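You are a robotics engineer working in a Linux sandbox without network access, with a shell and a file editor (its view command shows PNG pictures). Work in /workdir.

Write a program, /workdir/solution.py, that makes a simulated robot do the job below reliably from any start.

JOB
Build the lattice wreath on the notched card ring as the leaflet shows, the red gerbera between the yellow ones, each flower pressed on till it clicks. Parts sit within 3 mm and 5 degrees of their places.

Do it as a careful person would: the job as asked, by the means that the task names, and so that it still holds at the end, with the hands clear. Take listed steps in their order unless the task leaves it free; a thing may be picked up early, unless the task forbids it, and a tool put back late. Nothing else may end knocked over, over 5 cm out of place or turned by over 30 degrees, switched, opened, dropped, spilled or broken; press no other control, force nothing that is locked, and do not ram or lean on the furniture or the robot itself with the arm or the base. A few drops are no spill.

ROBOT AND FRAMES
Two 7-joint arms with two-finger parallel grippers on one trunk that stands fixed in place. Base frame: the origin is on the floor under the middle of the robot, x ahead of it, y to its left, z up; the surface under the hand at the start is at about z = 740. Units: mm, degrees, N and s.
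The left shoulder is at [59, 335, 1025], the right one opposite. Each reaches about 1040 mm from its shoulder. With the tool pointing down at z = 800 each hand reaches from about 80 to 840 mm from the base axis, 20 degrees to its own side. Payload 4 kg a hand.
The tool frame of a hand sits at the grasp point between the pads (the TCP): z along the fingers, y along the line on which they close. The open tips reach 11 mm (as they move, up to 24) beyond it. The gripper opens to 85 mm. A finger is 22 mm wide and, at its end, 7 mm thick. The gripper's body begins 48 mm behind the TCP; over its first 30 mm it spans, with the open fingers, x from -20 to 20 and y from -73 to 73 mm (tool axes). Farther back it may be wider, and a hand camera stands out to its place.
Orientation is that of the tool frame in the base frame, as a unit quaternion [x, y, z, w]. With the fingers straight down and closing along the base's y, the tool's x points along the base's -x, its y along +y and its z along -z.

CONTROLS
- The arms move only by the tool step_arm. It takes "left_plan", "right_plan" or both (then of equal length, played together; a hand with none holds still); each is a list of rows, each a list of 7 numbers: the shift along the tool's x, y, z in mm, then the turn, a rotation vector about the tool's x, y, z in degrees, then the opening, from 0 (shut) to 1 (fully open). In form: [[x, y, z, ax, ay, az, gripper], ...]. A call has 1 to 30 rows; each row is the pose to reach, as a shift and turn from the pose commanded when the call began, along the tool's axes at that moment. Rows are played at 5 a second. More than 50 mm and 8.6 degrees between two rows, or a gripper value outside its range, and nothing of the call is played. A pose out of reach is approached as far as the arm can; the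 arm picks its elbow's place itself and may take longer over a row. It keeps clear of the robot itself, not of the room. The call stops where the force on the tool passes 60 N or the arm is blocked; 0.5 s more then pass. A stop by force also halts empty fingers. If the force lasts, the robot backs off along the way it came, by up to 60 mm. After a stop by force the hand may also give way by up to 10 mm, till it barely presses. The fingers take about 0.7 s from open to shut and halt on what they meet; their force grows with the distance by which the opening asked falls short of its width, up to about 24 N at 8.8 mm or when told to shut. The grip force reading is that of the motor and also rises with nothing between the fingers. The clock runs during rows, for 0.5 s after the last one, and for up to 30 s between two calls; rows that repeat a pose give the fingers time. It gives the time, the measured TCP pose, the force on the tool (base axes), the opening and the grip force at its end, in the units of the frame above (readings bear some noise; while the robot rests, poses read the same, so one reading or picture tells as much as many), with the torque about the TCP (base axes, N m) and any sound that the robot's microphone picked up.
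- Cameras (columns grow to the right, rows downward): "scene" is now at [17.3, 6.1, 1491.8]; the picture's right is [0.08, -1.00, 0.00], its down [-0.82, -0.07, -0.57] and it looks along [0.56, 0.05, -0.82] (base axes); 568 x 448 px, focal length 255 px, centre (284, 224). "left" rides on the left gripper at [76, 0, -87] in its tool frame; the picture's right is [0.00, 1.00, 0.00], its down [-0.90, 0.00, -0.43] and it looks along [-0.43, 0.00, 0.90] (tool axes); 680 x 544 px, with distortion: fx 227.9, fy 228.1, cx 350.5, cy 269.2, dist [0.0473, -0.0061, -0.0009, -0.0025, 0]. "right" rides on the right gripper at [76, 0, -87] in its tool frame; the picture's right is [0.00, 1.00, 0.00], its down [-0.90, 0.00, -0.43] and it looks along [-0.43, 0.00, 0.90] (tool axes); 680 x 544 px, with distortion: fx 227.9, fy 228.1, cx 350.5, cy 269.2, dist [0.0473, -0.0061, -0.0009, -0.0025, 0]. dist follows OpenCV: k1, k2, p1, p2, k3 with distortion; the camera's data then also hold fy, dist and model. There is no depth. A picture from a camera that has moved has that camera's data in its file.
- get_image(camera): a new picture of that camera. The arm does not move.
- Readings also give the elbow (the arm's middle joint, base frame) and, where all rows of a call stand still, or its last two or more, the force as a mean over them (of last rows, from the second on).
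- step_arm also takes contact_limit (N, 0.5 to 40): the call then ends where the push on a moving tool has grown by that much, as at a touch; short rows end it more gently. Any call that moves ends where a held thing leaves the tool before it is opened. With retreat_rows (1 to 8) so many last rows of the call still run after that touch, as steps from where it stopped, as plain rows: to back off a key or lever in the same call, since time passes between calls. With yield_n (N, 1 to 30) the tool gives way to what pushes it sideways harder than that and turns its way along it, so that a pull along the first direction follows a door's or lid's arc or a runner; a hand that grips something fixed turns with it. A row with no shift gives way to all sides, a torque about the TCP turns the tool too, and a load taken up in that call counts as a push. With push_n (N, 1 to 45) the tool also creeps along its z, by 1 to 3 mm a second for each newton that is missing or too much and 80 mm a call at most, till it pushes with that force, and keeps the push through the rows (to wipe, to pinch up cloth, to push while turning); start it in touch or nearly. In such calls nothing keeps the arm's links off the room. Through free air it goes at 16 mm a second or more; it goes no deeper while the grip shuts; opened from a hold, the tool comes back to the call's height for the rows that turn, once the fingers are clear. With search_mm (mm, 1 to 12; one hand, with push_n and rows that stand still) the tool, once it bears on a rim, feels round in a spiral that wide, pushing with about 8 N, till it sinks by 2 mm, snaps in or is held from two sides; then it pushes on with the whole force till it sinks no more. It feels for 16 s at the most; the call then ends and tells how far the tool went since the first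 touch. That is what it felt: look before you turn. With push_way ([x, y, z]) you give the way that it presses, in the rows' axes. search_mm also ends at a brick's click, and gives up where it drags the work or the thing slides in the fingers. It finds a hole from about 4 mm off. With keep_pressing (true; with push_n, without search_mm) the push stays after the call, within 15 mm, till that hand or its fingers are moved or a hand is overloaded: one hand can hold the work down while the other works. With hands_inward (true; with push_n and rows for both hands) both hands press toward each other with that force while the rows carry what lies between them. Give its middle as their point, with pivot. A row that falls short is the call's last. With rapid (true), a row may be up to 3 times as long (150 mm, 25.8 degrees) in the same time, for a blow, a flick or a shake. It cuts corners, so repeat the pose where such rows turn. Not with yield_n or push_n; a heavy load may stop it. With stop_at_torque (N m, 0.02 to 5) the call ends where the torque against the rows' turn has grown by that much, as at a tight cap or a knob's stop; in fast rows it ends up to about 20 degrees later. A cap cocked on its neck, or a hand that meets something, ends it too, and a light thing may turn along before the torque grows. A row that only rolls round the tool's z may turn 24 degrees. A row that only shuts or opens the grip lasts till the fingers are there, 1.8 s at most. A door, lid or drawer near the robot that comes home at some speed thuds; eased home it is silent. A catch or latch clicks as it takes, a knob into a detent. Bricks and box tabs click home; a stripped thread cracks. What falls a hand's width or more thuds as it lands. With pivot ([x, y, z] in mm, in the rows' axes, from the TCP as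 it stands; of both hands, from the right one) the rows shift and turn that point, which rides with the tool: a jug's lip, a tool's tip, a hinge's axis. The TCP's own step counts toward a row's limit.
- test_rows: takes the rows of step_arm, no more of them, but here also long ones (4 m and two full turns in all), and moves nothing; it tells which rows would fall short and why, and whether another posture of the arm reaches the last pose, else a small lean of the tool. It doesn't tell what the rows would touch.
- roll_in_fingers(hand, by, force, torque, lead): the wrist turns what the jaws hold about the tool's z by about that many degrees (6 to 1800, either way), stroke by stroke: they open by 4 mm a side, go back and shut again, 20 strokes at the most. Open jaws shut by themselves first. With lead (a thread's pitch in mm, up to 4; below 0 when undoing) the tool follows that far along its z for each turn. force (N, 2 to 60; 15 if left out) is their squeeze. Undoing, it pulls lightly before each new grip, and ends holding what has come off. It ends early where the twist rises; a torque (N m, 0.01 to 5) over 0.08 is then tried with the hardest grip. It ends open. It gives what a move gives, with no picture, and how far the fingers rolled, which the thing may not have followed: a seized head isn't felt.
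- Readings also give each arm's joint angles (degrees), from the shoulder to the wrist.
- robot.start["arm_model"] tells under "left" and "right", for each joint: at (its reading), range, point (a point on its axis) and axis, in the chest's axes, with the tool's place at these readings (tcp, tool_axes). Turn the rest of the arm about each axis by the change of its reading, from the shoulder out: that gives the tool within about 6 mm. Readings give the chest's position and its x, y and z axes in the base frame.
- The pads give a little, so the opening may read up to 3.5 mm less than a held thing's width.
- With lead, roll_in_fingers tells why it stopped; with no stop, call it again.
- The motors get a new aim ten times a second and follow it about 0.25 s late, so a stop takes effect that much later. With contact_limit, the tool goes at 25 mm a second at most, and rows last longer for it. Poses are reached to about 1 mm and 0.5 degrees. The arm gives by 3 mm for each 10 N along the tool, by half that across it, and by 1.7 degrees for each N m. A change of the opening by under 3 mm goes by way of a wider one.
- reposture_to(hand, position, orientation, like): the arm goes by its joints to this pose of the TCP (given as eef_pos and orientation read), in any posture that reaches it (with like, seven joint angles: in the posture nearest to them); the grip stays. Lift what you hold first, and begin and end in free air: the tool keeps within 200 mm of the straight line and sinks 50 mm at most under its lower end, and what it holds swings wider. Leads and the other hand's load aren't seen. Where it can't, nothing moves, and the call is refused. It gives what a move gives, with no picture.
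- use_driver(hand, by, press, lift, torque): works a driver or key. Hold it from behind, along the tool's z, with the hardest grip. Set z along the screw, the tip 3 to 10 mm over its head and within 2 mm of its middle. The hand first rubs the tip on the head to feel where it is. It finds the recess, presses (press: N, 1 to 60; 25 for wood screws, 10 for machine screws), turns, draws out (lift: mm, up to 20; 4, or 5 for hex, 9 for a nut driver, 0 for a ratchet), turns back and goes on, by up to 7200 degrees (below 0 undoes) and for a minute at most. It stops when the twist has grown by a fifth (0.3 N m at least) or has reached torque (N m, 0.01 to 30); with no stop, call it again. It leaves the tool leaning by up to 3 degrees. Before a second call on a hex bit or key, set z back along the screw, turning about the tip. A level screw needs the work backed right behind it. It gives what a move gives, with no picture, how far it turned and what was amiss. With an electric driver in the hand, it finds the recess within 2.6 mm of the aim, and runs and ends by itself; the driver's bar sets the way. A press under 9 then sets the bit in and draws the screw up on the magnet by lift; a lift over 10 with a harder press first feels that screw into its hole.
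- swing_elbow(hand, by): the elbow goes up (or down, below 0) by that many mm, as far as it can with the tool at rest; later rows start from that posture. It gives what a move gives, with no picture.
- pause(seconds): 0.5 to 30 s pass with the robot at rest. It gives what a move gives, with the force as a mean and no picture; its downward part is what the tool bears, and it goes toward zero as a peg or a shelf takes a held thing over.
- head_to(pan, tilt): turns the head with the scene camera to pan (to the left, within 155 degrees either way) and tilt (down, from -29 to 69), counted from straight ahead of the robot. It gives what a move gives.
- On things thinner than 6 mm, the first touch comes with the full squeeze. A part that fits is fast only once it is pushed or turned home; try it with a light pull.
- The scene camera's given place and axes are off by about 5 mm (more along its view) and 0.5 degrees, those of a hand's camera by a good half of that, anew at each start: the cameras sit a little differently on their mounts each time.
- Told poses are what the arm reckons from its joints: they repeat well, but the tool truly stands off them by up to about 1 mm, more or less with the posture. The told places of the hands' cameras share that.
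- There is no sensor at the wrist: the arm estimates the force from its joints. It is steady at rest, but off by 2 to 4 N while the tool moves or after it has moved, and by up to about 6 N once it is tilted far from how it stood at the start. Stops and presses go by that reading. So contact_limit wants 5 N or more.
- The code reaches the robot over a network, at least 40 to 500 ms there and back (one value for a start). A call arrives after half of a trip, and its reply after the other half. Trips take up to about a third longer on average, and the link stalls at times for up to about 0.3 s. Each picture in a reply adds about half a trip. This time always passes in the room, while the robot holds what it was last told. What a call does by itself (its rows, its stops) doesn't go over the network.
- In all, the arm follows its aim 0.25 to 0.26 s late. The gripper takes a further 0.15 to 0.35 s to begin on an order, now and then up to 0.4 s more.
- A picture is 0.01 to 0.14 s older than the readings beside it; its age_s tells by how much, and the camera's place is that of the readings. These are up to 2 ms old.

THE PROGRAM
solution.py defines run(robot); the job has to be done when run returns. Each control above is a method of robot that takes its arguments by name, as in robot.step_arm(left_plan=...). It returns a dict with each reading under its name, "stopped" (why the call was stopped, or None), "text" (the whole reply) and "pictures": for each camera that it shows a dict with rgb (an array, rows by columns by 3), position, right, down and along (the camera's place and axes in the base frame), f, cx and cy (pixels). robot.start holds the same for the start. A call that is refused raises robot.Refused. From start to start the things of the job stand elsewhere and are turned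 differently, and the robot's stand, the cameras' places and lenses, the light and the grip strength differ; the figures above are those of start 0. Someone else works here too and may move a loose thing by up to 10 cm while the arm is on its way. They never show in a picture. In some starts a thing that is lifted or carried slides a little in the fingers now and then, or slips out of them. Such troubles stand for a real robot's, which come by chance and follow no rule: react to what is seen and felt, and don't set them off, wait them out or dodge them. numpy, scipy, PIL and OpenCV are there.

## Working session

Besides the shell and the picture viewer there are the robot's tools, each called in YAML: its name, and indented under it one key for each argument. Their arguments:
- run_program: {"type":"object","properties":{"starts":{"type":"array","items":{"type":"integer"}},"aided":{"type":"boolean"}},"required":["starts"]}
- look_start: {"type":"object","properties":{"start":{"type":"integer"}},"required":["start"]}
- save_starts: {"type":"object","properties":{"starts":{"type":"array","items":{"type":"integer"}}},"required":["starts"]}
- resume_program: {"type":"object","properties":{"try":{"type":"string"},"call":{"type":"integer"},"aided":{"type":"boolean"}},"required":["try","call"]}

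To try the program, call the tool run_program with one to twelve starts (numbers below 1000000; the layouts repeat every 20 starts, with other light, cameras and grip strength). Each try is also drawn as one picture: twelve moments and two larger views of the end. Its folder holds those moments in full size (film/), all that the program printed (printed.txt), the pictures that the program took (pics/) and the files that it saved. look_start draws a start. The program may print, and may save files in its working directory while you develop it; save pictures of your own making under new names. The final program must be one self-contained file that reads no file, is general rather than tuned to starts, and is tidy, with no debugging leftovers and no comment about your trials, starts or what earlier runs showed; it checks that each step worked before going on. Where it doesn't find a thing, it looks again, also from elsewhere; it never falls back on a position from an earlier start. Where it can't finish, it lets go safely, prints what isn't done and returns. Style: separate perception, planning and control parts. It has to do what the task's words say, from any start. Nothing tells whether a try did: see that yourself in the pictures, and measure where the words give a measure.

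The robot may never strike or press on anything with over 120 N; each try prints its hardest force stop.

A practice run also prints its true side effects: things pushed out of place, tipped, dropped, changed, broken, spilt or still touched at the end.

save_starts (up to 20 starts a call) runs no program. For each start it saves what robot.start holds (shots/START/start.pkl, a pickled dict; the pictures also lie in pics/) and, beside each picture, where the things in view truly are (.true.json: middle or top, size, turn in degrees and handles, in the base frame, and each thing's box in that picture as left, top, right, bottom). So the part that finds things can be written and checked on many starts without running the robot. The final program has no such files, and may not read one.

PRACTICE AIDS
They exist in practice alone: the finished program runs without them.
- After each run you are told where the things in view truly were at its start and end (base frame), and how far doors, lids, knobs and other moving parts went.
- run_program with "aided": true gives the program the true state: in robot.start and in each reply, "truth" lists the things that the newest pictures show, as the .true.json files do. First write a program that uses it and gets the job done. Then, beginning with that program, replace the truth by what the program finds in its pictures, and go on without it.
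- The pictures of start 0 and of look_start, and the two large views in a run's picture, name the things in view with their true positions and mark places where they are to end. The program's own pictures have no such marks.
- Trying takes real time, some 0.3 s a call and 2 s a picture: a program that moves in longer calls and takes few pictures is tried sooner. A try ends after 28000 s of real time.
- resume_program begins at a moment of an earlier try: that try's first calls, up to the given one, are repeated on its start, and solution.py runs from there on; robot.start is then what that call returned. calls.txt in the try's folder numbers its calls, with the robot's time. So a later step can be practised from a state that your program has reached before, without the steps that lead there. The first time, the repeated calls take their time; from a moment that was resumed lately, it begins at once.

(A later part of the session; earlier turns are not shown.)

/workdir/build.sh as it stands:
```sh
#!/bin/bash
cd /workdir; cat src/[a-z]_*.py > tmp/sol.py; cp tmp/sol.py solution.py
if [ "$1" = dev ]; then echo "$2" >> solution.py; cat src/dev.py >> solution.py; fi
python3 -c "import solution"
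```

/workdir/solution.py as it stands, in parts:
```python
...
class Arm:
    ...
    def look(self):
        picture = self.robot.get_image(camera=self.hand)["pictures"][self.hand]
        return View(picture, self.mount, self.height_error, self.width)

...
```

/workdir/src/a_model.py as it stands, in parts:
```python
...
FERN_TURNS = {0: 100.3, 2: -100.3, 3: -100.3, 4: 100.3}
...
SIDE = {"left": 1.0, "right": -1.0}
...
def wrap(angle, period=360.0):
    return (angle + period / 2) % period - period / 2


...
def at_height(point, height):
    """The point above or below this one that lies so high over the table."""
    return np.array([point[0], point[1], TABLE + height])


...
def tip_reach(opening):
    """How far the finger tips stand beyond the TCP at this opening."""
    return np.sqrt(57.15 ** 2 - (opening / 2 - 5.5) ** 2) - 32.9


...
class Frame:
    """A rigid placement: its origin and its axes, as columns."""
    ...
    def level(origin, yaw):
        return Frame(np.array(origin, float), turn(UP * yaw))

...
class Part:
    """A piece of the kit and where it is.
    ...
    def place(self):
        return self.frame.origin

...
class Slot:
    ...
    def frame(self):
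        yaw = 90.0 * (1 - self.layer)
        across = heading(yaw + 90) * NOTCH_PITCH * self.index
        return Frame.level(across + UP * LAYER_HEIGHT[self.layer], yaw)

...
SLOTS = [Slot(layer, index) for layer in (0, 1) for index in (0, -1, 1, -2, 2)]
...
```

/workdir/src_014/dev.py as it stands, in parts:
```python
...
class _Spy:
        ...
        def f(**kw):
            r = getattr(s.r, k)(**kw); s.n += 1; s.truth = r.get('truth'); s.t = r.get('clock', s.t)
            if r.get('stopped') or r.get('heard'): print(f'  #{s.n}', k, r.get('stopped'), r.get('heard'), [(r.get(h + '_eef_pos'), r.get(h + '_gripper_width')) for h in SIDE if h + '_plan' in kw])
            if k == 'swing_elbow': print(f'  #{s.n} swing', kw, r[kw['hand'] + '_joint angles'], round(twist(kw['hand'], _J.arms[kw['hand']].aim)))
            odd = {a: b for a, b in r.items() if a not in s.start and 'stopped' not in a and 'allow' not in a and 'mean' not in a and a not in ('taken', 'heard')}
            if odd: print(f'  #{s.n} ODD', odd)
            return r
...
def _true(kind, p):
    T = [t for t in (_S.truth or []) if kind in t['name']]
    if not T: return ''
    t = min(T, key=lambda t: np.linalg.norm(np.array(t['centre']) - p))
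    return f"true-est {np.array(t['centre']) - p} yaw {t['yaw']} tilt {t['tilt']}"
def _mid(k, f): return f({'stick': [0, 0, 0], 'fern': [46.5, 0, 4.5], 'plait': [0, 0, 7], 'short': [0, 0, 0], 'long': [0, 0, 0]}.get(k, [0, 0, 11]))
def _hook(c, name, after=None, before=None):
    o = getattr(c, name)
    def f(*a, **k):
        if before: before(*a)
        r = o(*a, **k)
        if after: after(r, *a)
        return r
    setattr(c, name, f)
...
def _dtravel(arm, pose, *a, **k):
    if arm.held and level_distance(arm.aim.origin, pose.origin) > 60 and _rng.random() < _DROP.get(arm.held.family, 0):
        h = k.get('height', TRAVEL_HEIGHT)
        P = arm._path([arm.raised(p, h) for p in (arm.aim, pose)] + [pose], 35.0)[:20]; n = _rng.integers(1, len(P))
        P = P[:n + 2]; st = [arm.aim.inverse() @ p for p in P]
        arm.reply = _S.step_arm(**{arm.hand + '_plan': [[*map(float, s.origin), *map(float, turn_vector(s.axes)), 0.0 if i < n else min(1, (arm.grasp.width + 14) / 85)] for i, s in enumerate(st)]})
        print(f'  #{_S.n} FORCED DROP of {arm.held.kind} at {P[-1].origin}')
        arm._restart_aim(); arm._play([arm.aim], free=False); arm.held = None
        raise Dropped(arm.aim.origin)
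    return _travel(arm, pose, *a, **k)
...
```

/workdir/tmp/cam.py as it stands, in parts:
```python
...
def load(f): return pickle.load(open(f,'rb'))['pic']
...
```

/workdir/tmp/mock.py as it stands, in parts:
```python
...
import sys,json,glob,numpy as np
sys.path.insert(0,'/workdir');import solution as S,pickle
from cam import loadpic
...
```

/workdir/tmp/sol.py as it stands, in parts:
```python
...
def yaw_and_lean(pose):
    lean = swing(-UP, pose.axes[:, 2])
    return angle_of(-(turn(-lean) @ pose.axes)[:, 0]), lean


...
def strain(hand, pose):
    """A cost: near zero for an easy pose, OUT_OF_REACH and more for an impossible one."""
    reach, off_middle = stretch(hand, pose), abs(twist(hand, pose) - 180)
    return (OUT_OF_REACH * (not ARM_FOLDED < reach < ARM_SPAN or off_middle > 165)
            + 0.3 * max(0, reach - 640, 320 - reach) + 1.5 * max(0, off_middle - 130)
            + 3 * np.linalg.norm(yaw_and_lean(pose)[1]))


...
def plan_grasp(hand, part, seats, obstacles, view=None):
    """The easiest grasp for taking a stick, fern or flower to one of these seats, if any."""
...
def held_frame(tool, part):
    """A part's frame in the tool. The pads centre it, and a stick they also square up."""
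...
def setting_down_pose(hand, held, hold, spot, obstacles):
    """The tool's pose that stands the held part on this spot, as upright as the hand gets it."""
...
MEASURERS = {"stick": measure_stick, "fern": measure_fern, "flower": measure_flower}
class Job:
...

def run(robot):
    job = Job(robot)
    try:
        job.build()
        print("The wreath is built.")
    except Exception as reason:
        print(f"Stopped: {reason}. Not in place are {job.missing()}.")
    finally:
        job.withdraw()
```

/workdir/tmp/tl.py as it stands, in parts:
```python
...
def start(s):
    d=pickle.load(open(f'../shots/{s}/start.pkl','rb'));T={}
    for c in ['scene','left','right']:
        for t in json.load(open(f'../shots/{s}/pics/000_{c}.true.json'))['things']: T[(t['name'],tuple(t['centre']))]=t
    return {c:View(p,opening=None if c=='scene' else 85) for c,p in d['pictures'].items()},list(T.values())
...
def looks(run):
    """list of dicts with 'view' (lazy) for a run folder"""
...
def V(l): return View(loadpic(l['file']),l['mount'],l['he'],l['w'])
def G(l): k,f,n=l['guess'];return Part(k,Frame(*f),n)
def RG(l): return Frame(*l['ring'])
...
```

```bash
cd /workdir; cat > tmp/e3.py <<'EOF'
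import sys; sys.path.insert(0,'/workdir'); from ed import *
sub('dev','arm.grasp.width','arm.grasp.hold.width')
sub('dev','def run(robot):\n','''_pop = Job.push_onto_peg
def _tpop(j, arm, seat, *a):
    if arm.held.kind == 'fern' and _rng.random() < globals().get('_TURN', 0):
        e = _rng.uniform(-20, 20); print(f'  #{_S.n} FORCED TURN {e:.0f}'); seat = seat @ Frame.level([0, 0, 0], e)
    return _pop(j, arm, seat, *a)
Job.push_onto_peg = _tpop
_hook(Arm, 'grip', before=lambda arm, p, g: print(f'  #{_S.n} grasp cost {g.cost:.0f} hold {g.hold.cost:.0f} tips {g.pose([0, 0, tip_reach(g.hold.width)])} lean {yaw_and_lean(g.pose)[1]} yaw {g.hold.yaw:.0f}', 'MAKESHIFT' * bool(g.hold.makeshift)))
_hook(Arm, 'put_down', before=lambda arm, p: print(f'  #{_S.n} PUT DOWN {arm.held.kind} at {p.origin} lean {yaw_and_lean(p)[1]}'))
_hook(Arm, 'nudge_between', before=lambda arm, *a: print(f'  #{_S.n} NUDGE'))
_fl = fit_leaf
def fit_leaf(v, f, free):
    r = _fl(v, f, free)
    if _tb.extract_stack()[-2].name == 'straighten_fern': print(f'  #{_S.n} leaf off {wrap(r[0].yaw - f.yaw):.1f} match {r[1]:.2f} seat yaw {f.yaw:.1f}', _true('fern', _mid('fern', f)))
    return r
def run(robot):
''')
EOF
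python3 tmp/e3.py; ./build.sh dev "_DROP={'fern':.3,'flower':.4,'stick':.04,'plait':.1}; _TURN=.3"; cd tmp; export OMP_NUM_THREADS=1; python3 mock.py 014_start21 60 | tail -30; cat > t27.py <<'EOF'
from tl import *
class R: start=pickle.load(open('../shots/0/start.pkl','rb'))
for run in sys.argv[1:]:
    L=looks(run)
    for n,l in L.items():
        if not(l['file'] and 'inspect' in l['where'] and n-2 in L and 'inspect' in L[n-2]['where']): continue
        g=G(l)
        if g.family=='stick' and n>100: continue
        j=Job(R);j.ring=RG(l);j.filled=SLOTS[:l['filled']];j.plait_on=l['filled']==10
        if g.family=='flower': j.ferns=list(FERN_TURNS)
        a,b=V(l),V(L[n-2]);p=MEASURERS[g.family](a,b,g)
        if not p: print(n,g.kind,None);continue
        t=time.time();gr=plan_grasp(l['hand'],p,[],j.obstacles,a);t=time.time()-t
        s=''
        if p.family!='stick':
            h=Part(p.kind,held_frame(gr.pose,p));sp=setting_down_pose(l['hand'],h,gr.hold,at_height([430,370*SIDE[l['hand']]],0),j.obstacles)
            s=f'down {sp.origin} {np.linalg.norm(yaw_and_lean(sp)[1]):.0f} z {sp.axes[:,2]} x {sp.axes[2,0]:.1f} tilt {(sp@h.frame).tilt:.0f} st {strain(l["hand"],sp):.0f}'
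        if p.frame.tilt>3 or gr.cost>40: print(n,p.kind,p.place.round(),round(p.frame.tilt),f'cost {gr.cost:.0f}/{gr.hold.cost:.0f} tipz {gr.pose([0,0,tip_reach(gr.hold.width)])[2]-740:.1f} {t:.2f}s',s)
EOF
python3 t27.py 013_start13 013_start18 014_start23
```

```text
  #14 step_arm touch None [([np.float64(448.2420436405473), np.float64(-19.04385530698587), np.float64(764.0)], 6.7)]
  #24 mount left [ 1.07  0.08 -2.52  0.22  0.18  0.07] he 0.02
#24 t=0.0 done the set-up of the left hand; ring [445.96 -17.45] -0.15 
  #29 step_arm touch None [([np.float64(446.1055735888754), np.float64(-20.74478954184351), np.float64(764.0)], 6.7)]
  #39 mount right [ 3.15 -0.33 -0.65  0.1  -0.04 -0.11] he 0.02
#39 t=0.0 done the set-up of the right hand; ring [445.53 -17.67] -0.13 
  #46 seen right long [ 427.81 -227.02  758.25] yaw -5.1 tilt 0.0 L 263.0 
  #46 grasp cost 46 hold 0 tips [ 483.59 -232.02  752.78] lean [ 0. -0.  0.] yaw 175 
  #50 picked long in hand [-56.     0.    18.74] w 6.7 off aim [0. 0. 0.] yaw -5.1 tilt 0.0 tw 199 q7 -18.74923010209571 
  #53 lower long in hand [-56.12   0.    18.74] w 6.7 off aim [-0.  0. -0.] yaw 89.9 tilt 0.0 tw 134 q7 45.87473071444853 
  #54 release long in hand [-56.12   0.    18.74] w 6.7 off aim [-0.  0. -0.] yaw 89.9 tilt 0.0 tw 134 q7 45.87473071444856 
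#58 t=0.0 done a long stick; ring [445.47 -17.73] -0.19 
  #62 seen right long [ 425.35 -254.14  759.1 ] yaw -5.1 tilt 0.1 L 262.5 
  #62 grasp cost 31 hold 0 tips [ 481.12 -259.16  753.47] lean [ 0. -0.  0.] yaw 175 
  #66 picked long in hand [-56.    -0.    18.58] w 6.7 off aim [-0.  0.  0.] yaw -5.1 tilt 0.1 tw 195 q7 -15.328879387813515 
  #69 lower long in hand [-56.46   0.    18.58] w 6.7 off aim [-0.  0.  0.] yaw 89.8 tilt 0.0 tw 132 q7 48.453441974582404 
  #70 release long in hand [-56.46   0.    18.58] w 6.7 off aim [-0.  0.  0.] yaw 89.8 tilt 0.0 tw 132 q7 48.453441974582404 
#74 t=0.0 done a long stick; ring [445.27 -17.5 ] -0.09 
  #78 seen right long [ 423.08 -280.72  759.34] yaw -5.1 tilt 0.1 L 262.3 
  #78 grasp cost 31 hold 0 tips [ 478.87 -285.65  753.72] lean [ 0. -0.  0.] yaw 175 
  #82 picked long in hand [-56.     0.    18.59] w 6.7 off aim [0. 0. 0.] yaw -5.1 tilt 0.1 tw 192 q7 -11.759854590091692 
  #85 lower long in hand [-56.65   0.    18.59] w 6.7 off aim [0. 0. 0.] yaw 89.9 tilt 0.0 tw 137 q7 42.85346687352899 
  #86 release long in hand [-56.65   0.    18.59] w 6.7 off aim [0. 0. 0.] yaw 89.9 tilt 0.0 tw 137 q7 42.85346687352899 
#90 t=0.0 done a long stick; ring [444.49 -17.34] -0.04 
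  #94 seen right short [ 412.85 -388.35  759.4 ] yaw -5.2 tilt 0.1 L 224.8 
  #94 grasp cost 25 hold 0 tips [ 432.77 -390.17  753.95] lean [ 0. -0.  0.] yaw 175 
limit
44 long [ 487. -103.  758.] 0 cost 40/0 tipz 12.1 0.01s 
265 fern [530. 302. 740.] 0 cost 131/110 tipz 4.5 0.03s down [430.  323.5 769.7] 0 z [ 0.  0. -1.] x 0.0 tilt 0 st 0
272 fern [530. 302. 740.] 0 cost 131/110 tipz 4.5 0.03s down [430.  323.5 769.7] 0 z [ 0.  0. -1.] x 0.0 tilt 0 st 0
280 fern [530. 302. 740.] 0 cost 158/110 tipz 4.5 0.07s down [430.  323.5 769.7] 0 z [ 0.  0. -1.] x 0.0 tilt 0 st 0
288 fern [530. 302. 740.] 0 cost 158/110 tipz 4.5 0.08s down [430.  323.5 769.7] 0 z [ 0.  0. -1.] x 0.0 tilt 0 st 0
314 fern [530. 302. 740.] 0 cost 187/150 tipz 4.5 0.08s down [427.5  327.83 769.7 ] 0 z [ 0.  0. -1.] x 0.0 tilt 0 st 0
322 fern [529. 305. 740.] 0 cost 208/150 tipz 4.5 0.08s down [427.5  327.83 769.7 ] 0 z [ 0.  0. -1.] x 0.0 tilt 0 st 0
330 fern [529. 305. 740.] 0 cost 208/150 tipz 4.5 0.08s down [427.5  327.83 769.7 ] 0 z [ 0.  0. -1.] x 0.0 tilt 0 st 0
338 fern [529. 305. 740.] 0 cost 210/150 tipz 4.5 0.07s down [427.5  327.83 769.7 ] 0 z [ 0.  0. -1.] x 0.0 tilt 0 st 0
405 fern [528. 310. 740.] 0 cost 577/0 tipz 5.0 0.08s down [430.  323.5 770.2] 0 z [ 0.  0. -1.] x 0.0 tilt 0 st 0
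413 fern [526. 320. 740.] 0 cost 205/110 tipz 4.5 0.07s down [430.  323.5 769.7] 0 z [ 0.  0. -1.] x 0.0 tilt 0 st 0
421 fern [526. 320. 740.] 0 cost 207/110 tipz 4.5 0.07s down [430.  323.5 769.7] 0 z [ 0.  0. -1.] x 0.0 tilt 0 st 0
429 fern [526. 320. 740.] 0 cost 199/110 tipz 4.5 0.07s down [430.  323.5 769.7] 0 z [ 0.  0. -1.] x 0.0 tilt 0 st 0
453 fern [525. 323. 740.] 0 cost 238/110 tipz 4.5 0.08s down [430.  323.5 769.7] 0 z [ 0.  0. -1.] x 0.0 tilt 0 st 0
461 fern [525. 323. 740.] 0 cost 236/110 tipz 4.5 0.07s down [430.  416.5 769.7] 0 z [ 0.  0. -1.] x 0.0 tilt 0 st 0
469 fern [525. 323. 740.] 0 cost 232/110 tipz 4.5 0.07s down [430.  323.5 769.7] 0 z [ 0.  0. -1.] x 0.0 tilt 0 st 0
476 fern [525. 323. 740.] 0 cost 238/110 tipz 4.5 0.08s down [430.  323.5 769.7] 0 z [ 0.  0. -1.] x 0.0 tilt 0 st 0
491 fern None
499 fern None
507 fern [536.  52. 772.] 0 cost 283/150 tipz 37.0 0.07s down [ 434.33 -419.    769.7 ] 0 z [ 0.  0. -1.] x 0.0 tilt 0 st 0
540 yellow [557. 402. 759.] 180 cost 113/0 tipz 5.9 0.05s down [412.85 387.15 778.1 ] 72 z [ 0.67 -0.67 -0.31] x 1.0 tilt 73 st 216
550 yellow [547. 399. 760.] 180 cost 114/0 tipz 5.5 0.09s down [413.8  386.2  777.67] 72 z [ 0.67 -0.67 -0.31] x 1.0 tilt 73 st 216
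560 yellow [538. 396. 759.] 180 cost 114/0 tipz 5.5 0.08s down [413.19 386.81 777.95] 72 z [ 0.67 -0.67 -0.31] x 1.0 tilt 73 st 216
570 yellow [528. 393. 758.] 180 cost 114/0 tipz 5.5 0.08s down [412.62 387.38 778.21] 72 z [ 0.67 -0.67 -0.31] x 1.0 tilt 73 st 216
593 yellow [645. 196. 749.] 38 cost 19/2 tipz 9.7 0.01s down [427.58 372.31 764.48] 38 z [ 0.45 -0.42 -0.79] x 0.6 tilt 0 st 124
599 yellow [644. 198. 745.] 38 cost 33/8 tipz 4.5 0.01s down [428.24 372.08 765.63] 38 z [ 0.4  -0.47 -0.79] x 0.6 tilt 0 st 118
619 yellow [646. 196. 747.] 36 cost 20/5 tipz 7.6 0.01s down [428.4  372.46 764.86] 36 z [ 0.32 -0.49 -0.81] x 0.6 tilt 0 st 108
625 yellow [646. 197. 746.] 36 cost 31/8 tipz 5.6 0.01s down [428.39 371.95 765.92] 36 z [ 0.37 -0.45 -0.81] x 0.6 tilt 0 st 111
665 yellow [646. 196. 746.] 34 cost 18/4 tipz 7.4 0.01s down [427.85 371.97 764.62] 34 z [ 0.41 -0.38 -0.83] x 0.6 tilt 0 st 113
667 red None
684 yellow [540. 397. 759.] 180 cost 114/0 tipz 5.5 0.05s down [412.77 387.23 778.14] 72 z [ 0.67 -0.67 -0.31] x 1.0 tilt 73 st 216
694 yellow [521. 390. 761.] 180 cost 114/0 tipz 5.5 0.05s down [414.4  385.6  777.39] 72 z [ 0.67 -0.67 -0.31] x 1.0 tilt 73 st 216
704 yellow [514. 388. 760.] 180 cost 114/0 tipz 5.5 0.05s down [413.94 386.06 777.6 ] 72 z [ 0.67 -0.67 -0.31] x 1.0 tilt 73 st 216
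714 yellow [524. 391. 759.] 180 cost 114/0 tipz 5.5 0.05s down [413.52 386.48 777.8 ] 72 z [ 0.67 -0.67 -0.31] x 1.0 tilt 73 st 216
726 yellow [516. 388. 760.] 180 cost 114/0 tipz 5.5 0.05s down [414.06 385.94 777.55] 72 z [ 0.67 -0.67 -0.31] x 1.0 tilt 73 st 216
736 yellow [650. 198. 743.] 30 cost 29/8 tipz 3.8 0.01s down [428.6  371.72 765.86] 30 z [ 0.32 -0.39 -0.87] x 0.5 tilt 0 st 92
756 yellow [652. 202. 742.] 28 cost 47/10 tipz 2.9 0.02s down [428.85 368.56 766.64] 28 z [ 0.29  0.37 -0.88] x 0.5 tilt 0 st 92
774 yellow [514.  88. 782.] 157 cost 793/6 tipz 22.1 0.03s down [419.59 381.5  772.74] 72 z [ 0.64 -0.71 -0.31] x 0.9 tilt 50 st 216
780 yellow [516.  83. 795.] 180 cost 376/0 tipz 32.7 0.05s down [420.54 379.46 774.57] 72 z [ 0.67 -0.67 -0.31] x 1.0 tilt 73 st 216
788 yellow [507. 385. 760.] 180 cost 114/0 tipz 5.5 0.05s down [413.67 386.33 777.73] 72 z [ 0.67 -0.67 -0.31] x 1.0 tilt 73 st 216
804 yellow [500. 383. 761.] 180 cost 114/0 tipz 5.5 0.05s down [414.91 385.09 777.16] 72 z [ 0.67 -0.67 -0.31] x 1.0 tilt 73 st 216
818 yellow [494. 383. 758.] 180 cost 114/0 tipz 5.5 0.06s down [412.39 387.61 778.32] 72 z [ 0.67 -0.67 -0.31] x 1.0 tilt 73 st 216
43 long [ 474. -184.  758.] 0 cost 54/0 tipz 12.3 0.01s 
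267 fern [ 762. -189.  740.] 0 cost 87/60 tipz 1.5 0.01s down [ 430.   -323.92  766.69] 1 z [ 0.    0.02 -1.  ] x 0.0 tilt 0 st 3
318 yellow [546. 160. 742.] 29 cost 3/0 tipz 4.4 0.01s down [428.59 367.59 765.23] 29 z [ 0.25  0.42 -0.87] x -0.5 tilt 0 st 90
338 yellow [544. 160. 743.] 31 cost 11/8 tipz 4.3 0.01s down [428.58 371.76 766.03] 31 z [ 0.33 -0.41 -0.85] x -0.5 tilt 0 st 96
356 yellow [596.  36. 761.] 39 cost 548/9 tipz 32.9 0.02s down [423.05 378.36 773.61] 39 z [ 0.4  -0.48 -0.78] x 0.6 tilt 0 st 121
362 yellow [594.  42. 753.] 47 cost 597/2 tipz 25.1 0.03s down [423.43 358.24 772.98] 47 z [ 0.35  0.63 -0.69] x 0.7 tilt 0 st 142
368 yellow [596.  35. 761.] 39 cost 552/12 tipz 32.4 0.02s down [423.7  378.19 773.18] 39 z [ 0.38 -0.49 -0.78] x 0.6 tilt 0 st 117
374 yellow [594.  41. 753.] 47 cost 593/1 tipz 25.4 0.01s down [423.12 358.28 773.06] 47 z [ 0.37  0.63 -0.69] x 0.7 tilt 0 st 144
411 red [590.  -1. 771.] 58 cost 345/19 tipz 34.6 0.01s down [ 423.96 -378.45  768.88] 50 z [ 0.45  0.62 -0.64] x 0.8 tilt 0 st 150
419 red [586.  -1. 769.] 45 cost 262/38 tipz 21.7 0.02s down [ 430.52 -369.36  773.4 ] 45 z [ 0.44  0.55 -0.71] x 0.7 tilt 0 st 137
427 red [586.   0. 769.] 56 cost 304/56 tipz 15.4 0.02s down [ 431.7  -373.04  777.39] 51 z [ 0.38 -0.68 -0.63] x 0.7 tilt 0 st 154
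435 red [581.   1. 766.] 45 cost 263/46 tipz 16.7 0.02s down [ 430.76 -371.61  775.22] 45 z [ 0.3  -0.64 -0.7 ] x 0.6 tilt 0 st 136
461 red [580.   1. 760.] 32 cost 226/0 tipz 34.9 0.03s down [ 425.   -361.38  776.16] 32 z [ 0.27 -0.46 -0.85] x -0.5 tilt 0 st 100
469 red [566.  15. 759.] 31 cost 190/14 tipz 20.5 0.04s down [ 428.23 -372.11  767.55] 31 z [ 0.34  0.4  -0.85] x -0.5 tilt 0 st 97
479 red [546.  22. 752.] 28 cost 233/0 tipz 20.5 0.05s down [ 426.22 -373.82  770.45] 28 z [ 0.33  0.33 -0.89] x -0.5 tilt 0 st 88
487 red [547.  24. 758.] 32 cost 188/12 tipz 20.5 0.04s down [ 428.1  -372.4   766.98] 32 z [ 0.33  0.42 -0.85] x -0.5 tilt 0 st 98
497 red [546.  24. 756.] 27 cost 201/13 tipz 20.5 0.04s down [ 427.8  -372.51  767.46] 27 z [ 0.3   0.35 -0.89] x -0.5 tilt 0 st 85
524 yellow [546.  60. 763.] 23 cost 192/4 tipz 35.5 0.05s down [426.72 365.15 773.81] 23 z [ 0.22  0.33 -0.92] x -0.4 tilt 0 st 73
532 yellow [546.  66. 750.] 18 cost 284/40 tipz 19.5 0.05s down [426.93 371.8  773.16] 18 z [ 0.27 -0.16 -0.95] x -0.2 tilt 0 st 60
542 yellow [548.  60. 762.] 0 cost 173/0 tipz 26.8 0.07s down [430.   370.   766.05] 0 z [-0.  0. -1.] x 0.0 tilt 0 st 0
548 yellow [552.  64. 753.] 18 cost 226/0 tipz 20.5 0.07s down [427.7  371.31 768.51] 18 z [ 0.26 -0.15 -0.95] x 0.3 tilt 0 st 59
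558 yellow [590.  16. 781.] 0 cost 111/0 tipz 46.2 0.08s down [430.   370.   766.05] 0 z [-0.  0. -1.] x 0.0 tilt 0 st 0
564 yellow [590.  16. 783.] 0 cost 103/0 tipz 48.4 0.05s down [430.   370.   766.05] 0 z [-0.  0. -1.] x 0.0 tilt 0 st 0
570 yellow [590.  16. 782.] 0 cost 107/0 tipz 47.2 0.05s down [430.   370.   766.05] 0 z [-0.  0. -1.] x 0.0 tilt 0 st 0
576 yellow [590.  16. 783.] 0 cost 105/0 tipz 48.7 0.05s down [430.   370.   766.05] 0 z [-0.  0. -1.] x 0.0 tilt 0 st 0
586 yellow [591.  15. 786.] 0 cost 114/0 tipz 51.0 0.08s down [430.   370.   766.05] 0 z [-0.  0. -1.] x 0.0 tilt 0 st 0
598 yellow [590.  17. 780.] 0 cost 119/0 tipz 45.3 0.05s down [430.   370.   766.05] 0 z [-0.  0. -1.] x 0.0 tilt 0 st 0
610 yellow [591.  15. 785.] 0 cost 114/0 tipz 50.4 0.05s down [430.   370.   766.05] 0 z [-0.  0. -1.] x 0.0 tilt 0 st 0
651 white [432. 128. 760.] 37 cost 224/45 tipz 14.9 0.03s down [429.63 369.37 775.57] 37 z [ 0.3   0.52 -0.8 ] x 0.5 tilt 0 st 115
659 white [430. 128. 758.] 34 cost 246/55 tipz 14.5 0.03s down [429.28 370.85 777.59] 34 z [ 0.36 -0.43 -0.83] x 0.4 tilt 0 st 106
667 white [432. 128. 760.] 37 cost 226/46 tipz 14.8 0.03s down [429.71 369.47 775.86] 37 z [ 0.29  0.52 -0.8 ] x 0.5 tilt 0 st 113
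675 white [430. 128. 759.] 34 cost 249/57 tipz 14.5 0.03s down [429.31 370.74 777.98] 34 z [ 0.38 -0.41 -0.83] x 0.4 tilt 0 st 107
831 white [432. 128. 760.] 35 cost 224/43 tipz 15.3 0.03s down [429.58 369.27 775.28] 35 z [ 0.28  0.49 -0.82] x 0.5 tilt 0 st 107
839 white [430. 128. 758.] 32 cost 248/55 tipz 14.5 0.03s down [429.49 369.16 777.63] 32 z [ 0.27  0.45 -0.85] x 0.4 tilt 0 st 100
848 white [433. 128. 759.] 34 cost 227/43 tipz 14.7 0.03s down [429.58 369.25 775.22] 34 z [ 0.27  0.49 -0.83] x 0.5 tilt 0 st 105
856 white [430. 128. 758.] 31 cost 258/58 tipz 14.5 0.06s down [429.51 369.   778.22] 31 z [ 0.23  0.46 -0.86] x 0.3 tilt 0 st 94
47 long [ 464. -184.  756.] 1 cost 77/0 tipz 11.5 0.01s 
209 fern [ 702. -364.  748.] 5 cost 57/0 tipz 9.4 0.01s down [ 430.   -321.84  766.63] 4 z [-0.   -0.08 -1.  ] x 0.1 tilt 0 st 13
304 fern [ 731. -118.  740.] 0 cost 62/0 tipz 1.5 0.01s down [ 430.  -323.5  766.7] 0 z [ 0.  0. -1.] x 0.0 tilt 0 st 0
358 yellow [509. 283. 744.] 30 cost 14/3 tipz 5.5 0.01s down [428.77 367.64 764.72] 30 z [ 0.23  0.45 -0.86] x -0.5 tilt 0 st 93
394 yellow [509. 284. 742.] 30 cost 10/6 tipz 3.8 0.01s down [428.93 367.8  765.27] 30 z [ 0.22  0.45 -0.86] x -0.5 tilt 0 st 91
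411 yellow [512. 283. 744.] 31 cost 7/4 tipz 5.5 0.01s down [428.23 371.97 764.87] 31 z [ 0.35 -0.39 -0.85] x -0.5 tilt 0 st 99
```

```bash
cd /workdir
cp -r src src_015; tail -5 solution.py; grep -n "^_DROP" solution.py
```

```text
    _S = _Spy(robot)
    try: _run(_S)
    except Exception: print(_tb.format_exc())
    _pk.dump(_LOG, open('log.pkl', 'wb'))
    print(' ' * 3000)
2373:_DROP={'fern':.3,'flower':.4,'stick':.04,'plait':.1}; _TURN=.3
2437:_DROP = globals().get('_DROP', {}); _rng = np.random.default_rng()
```

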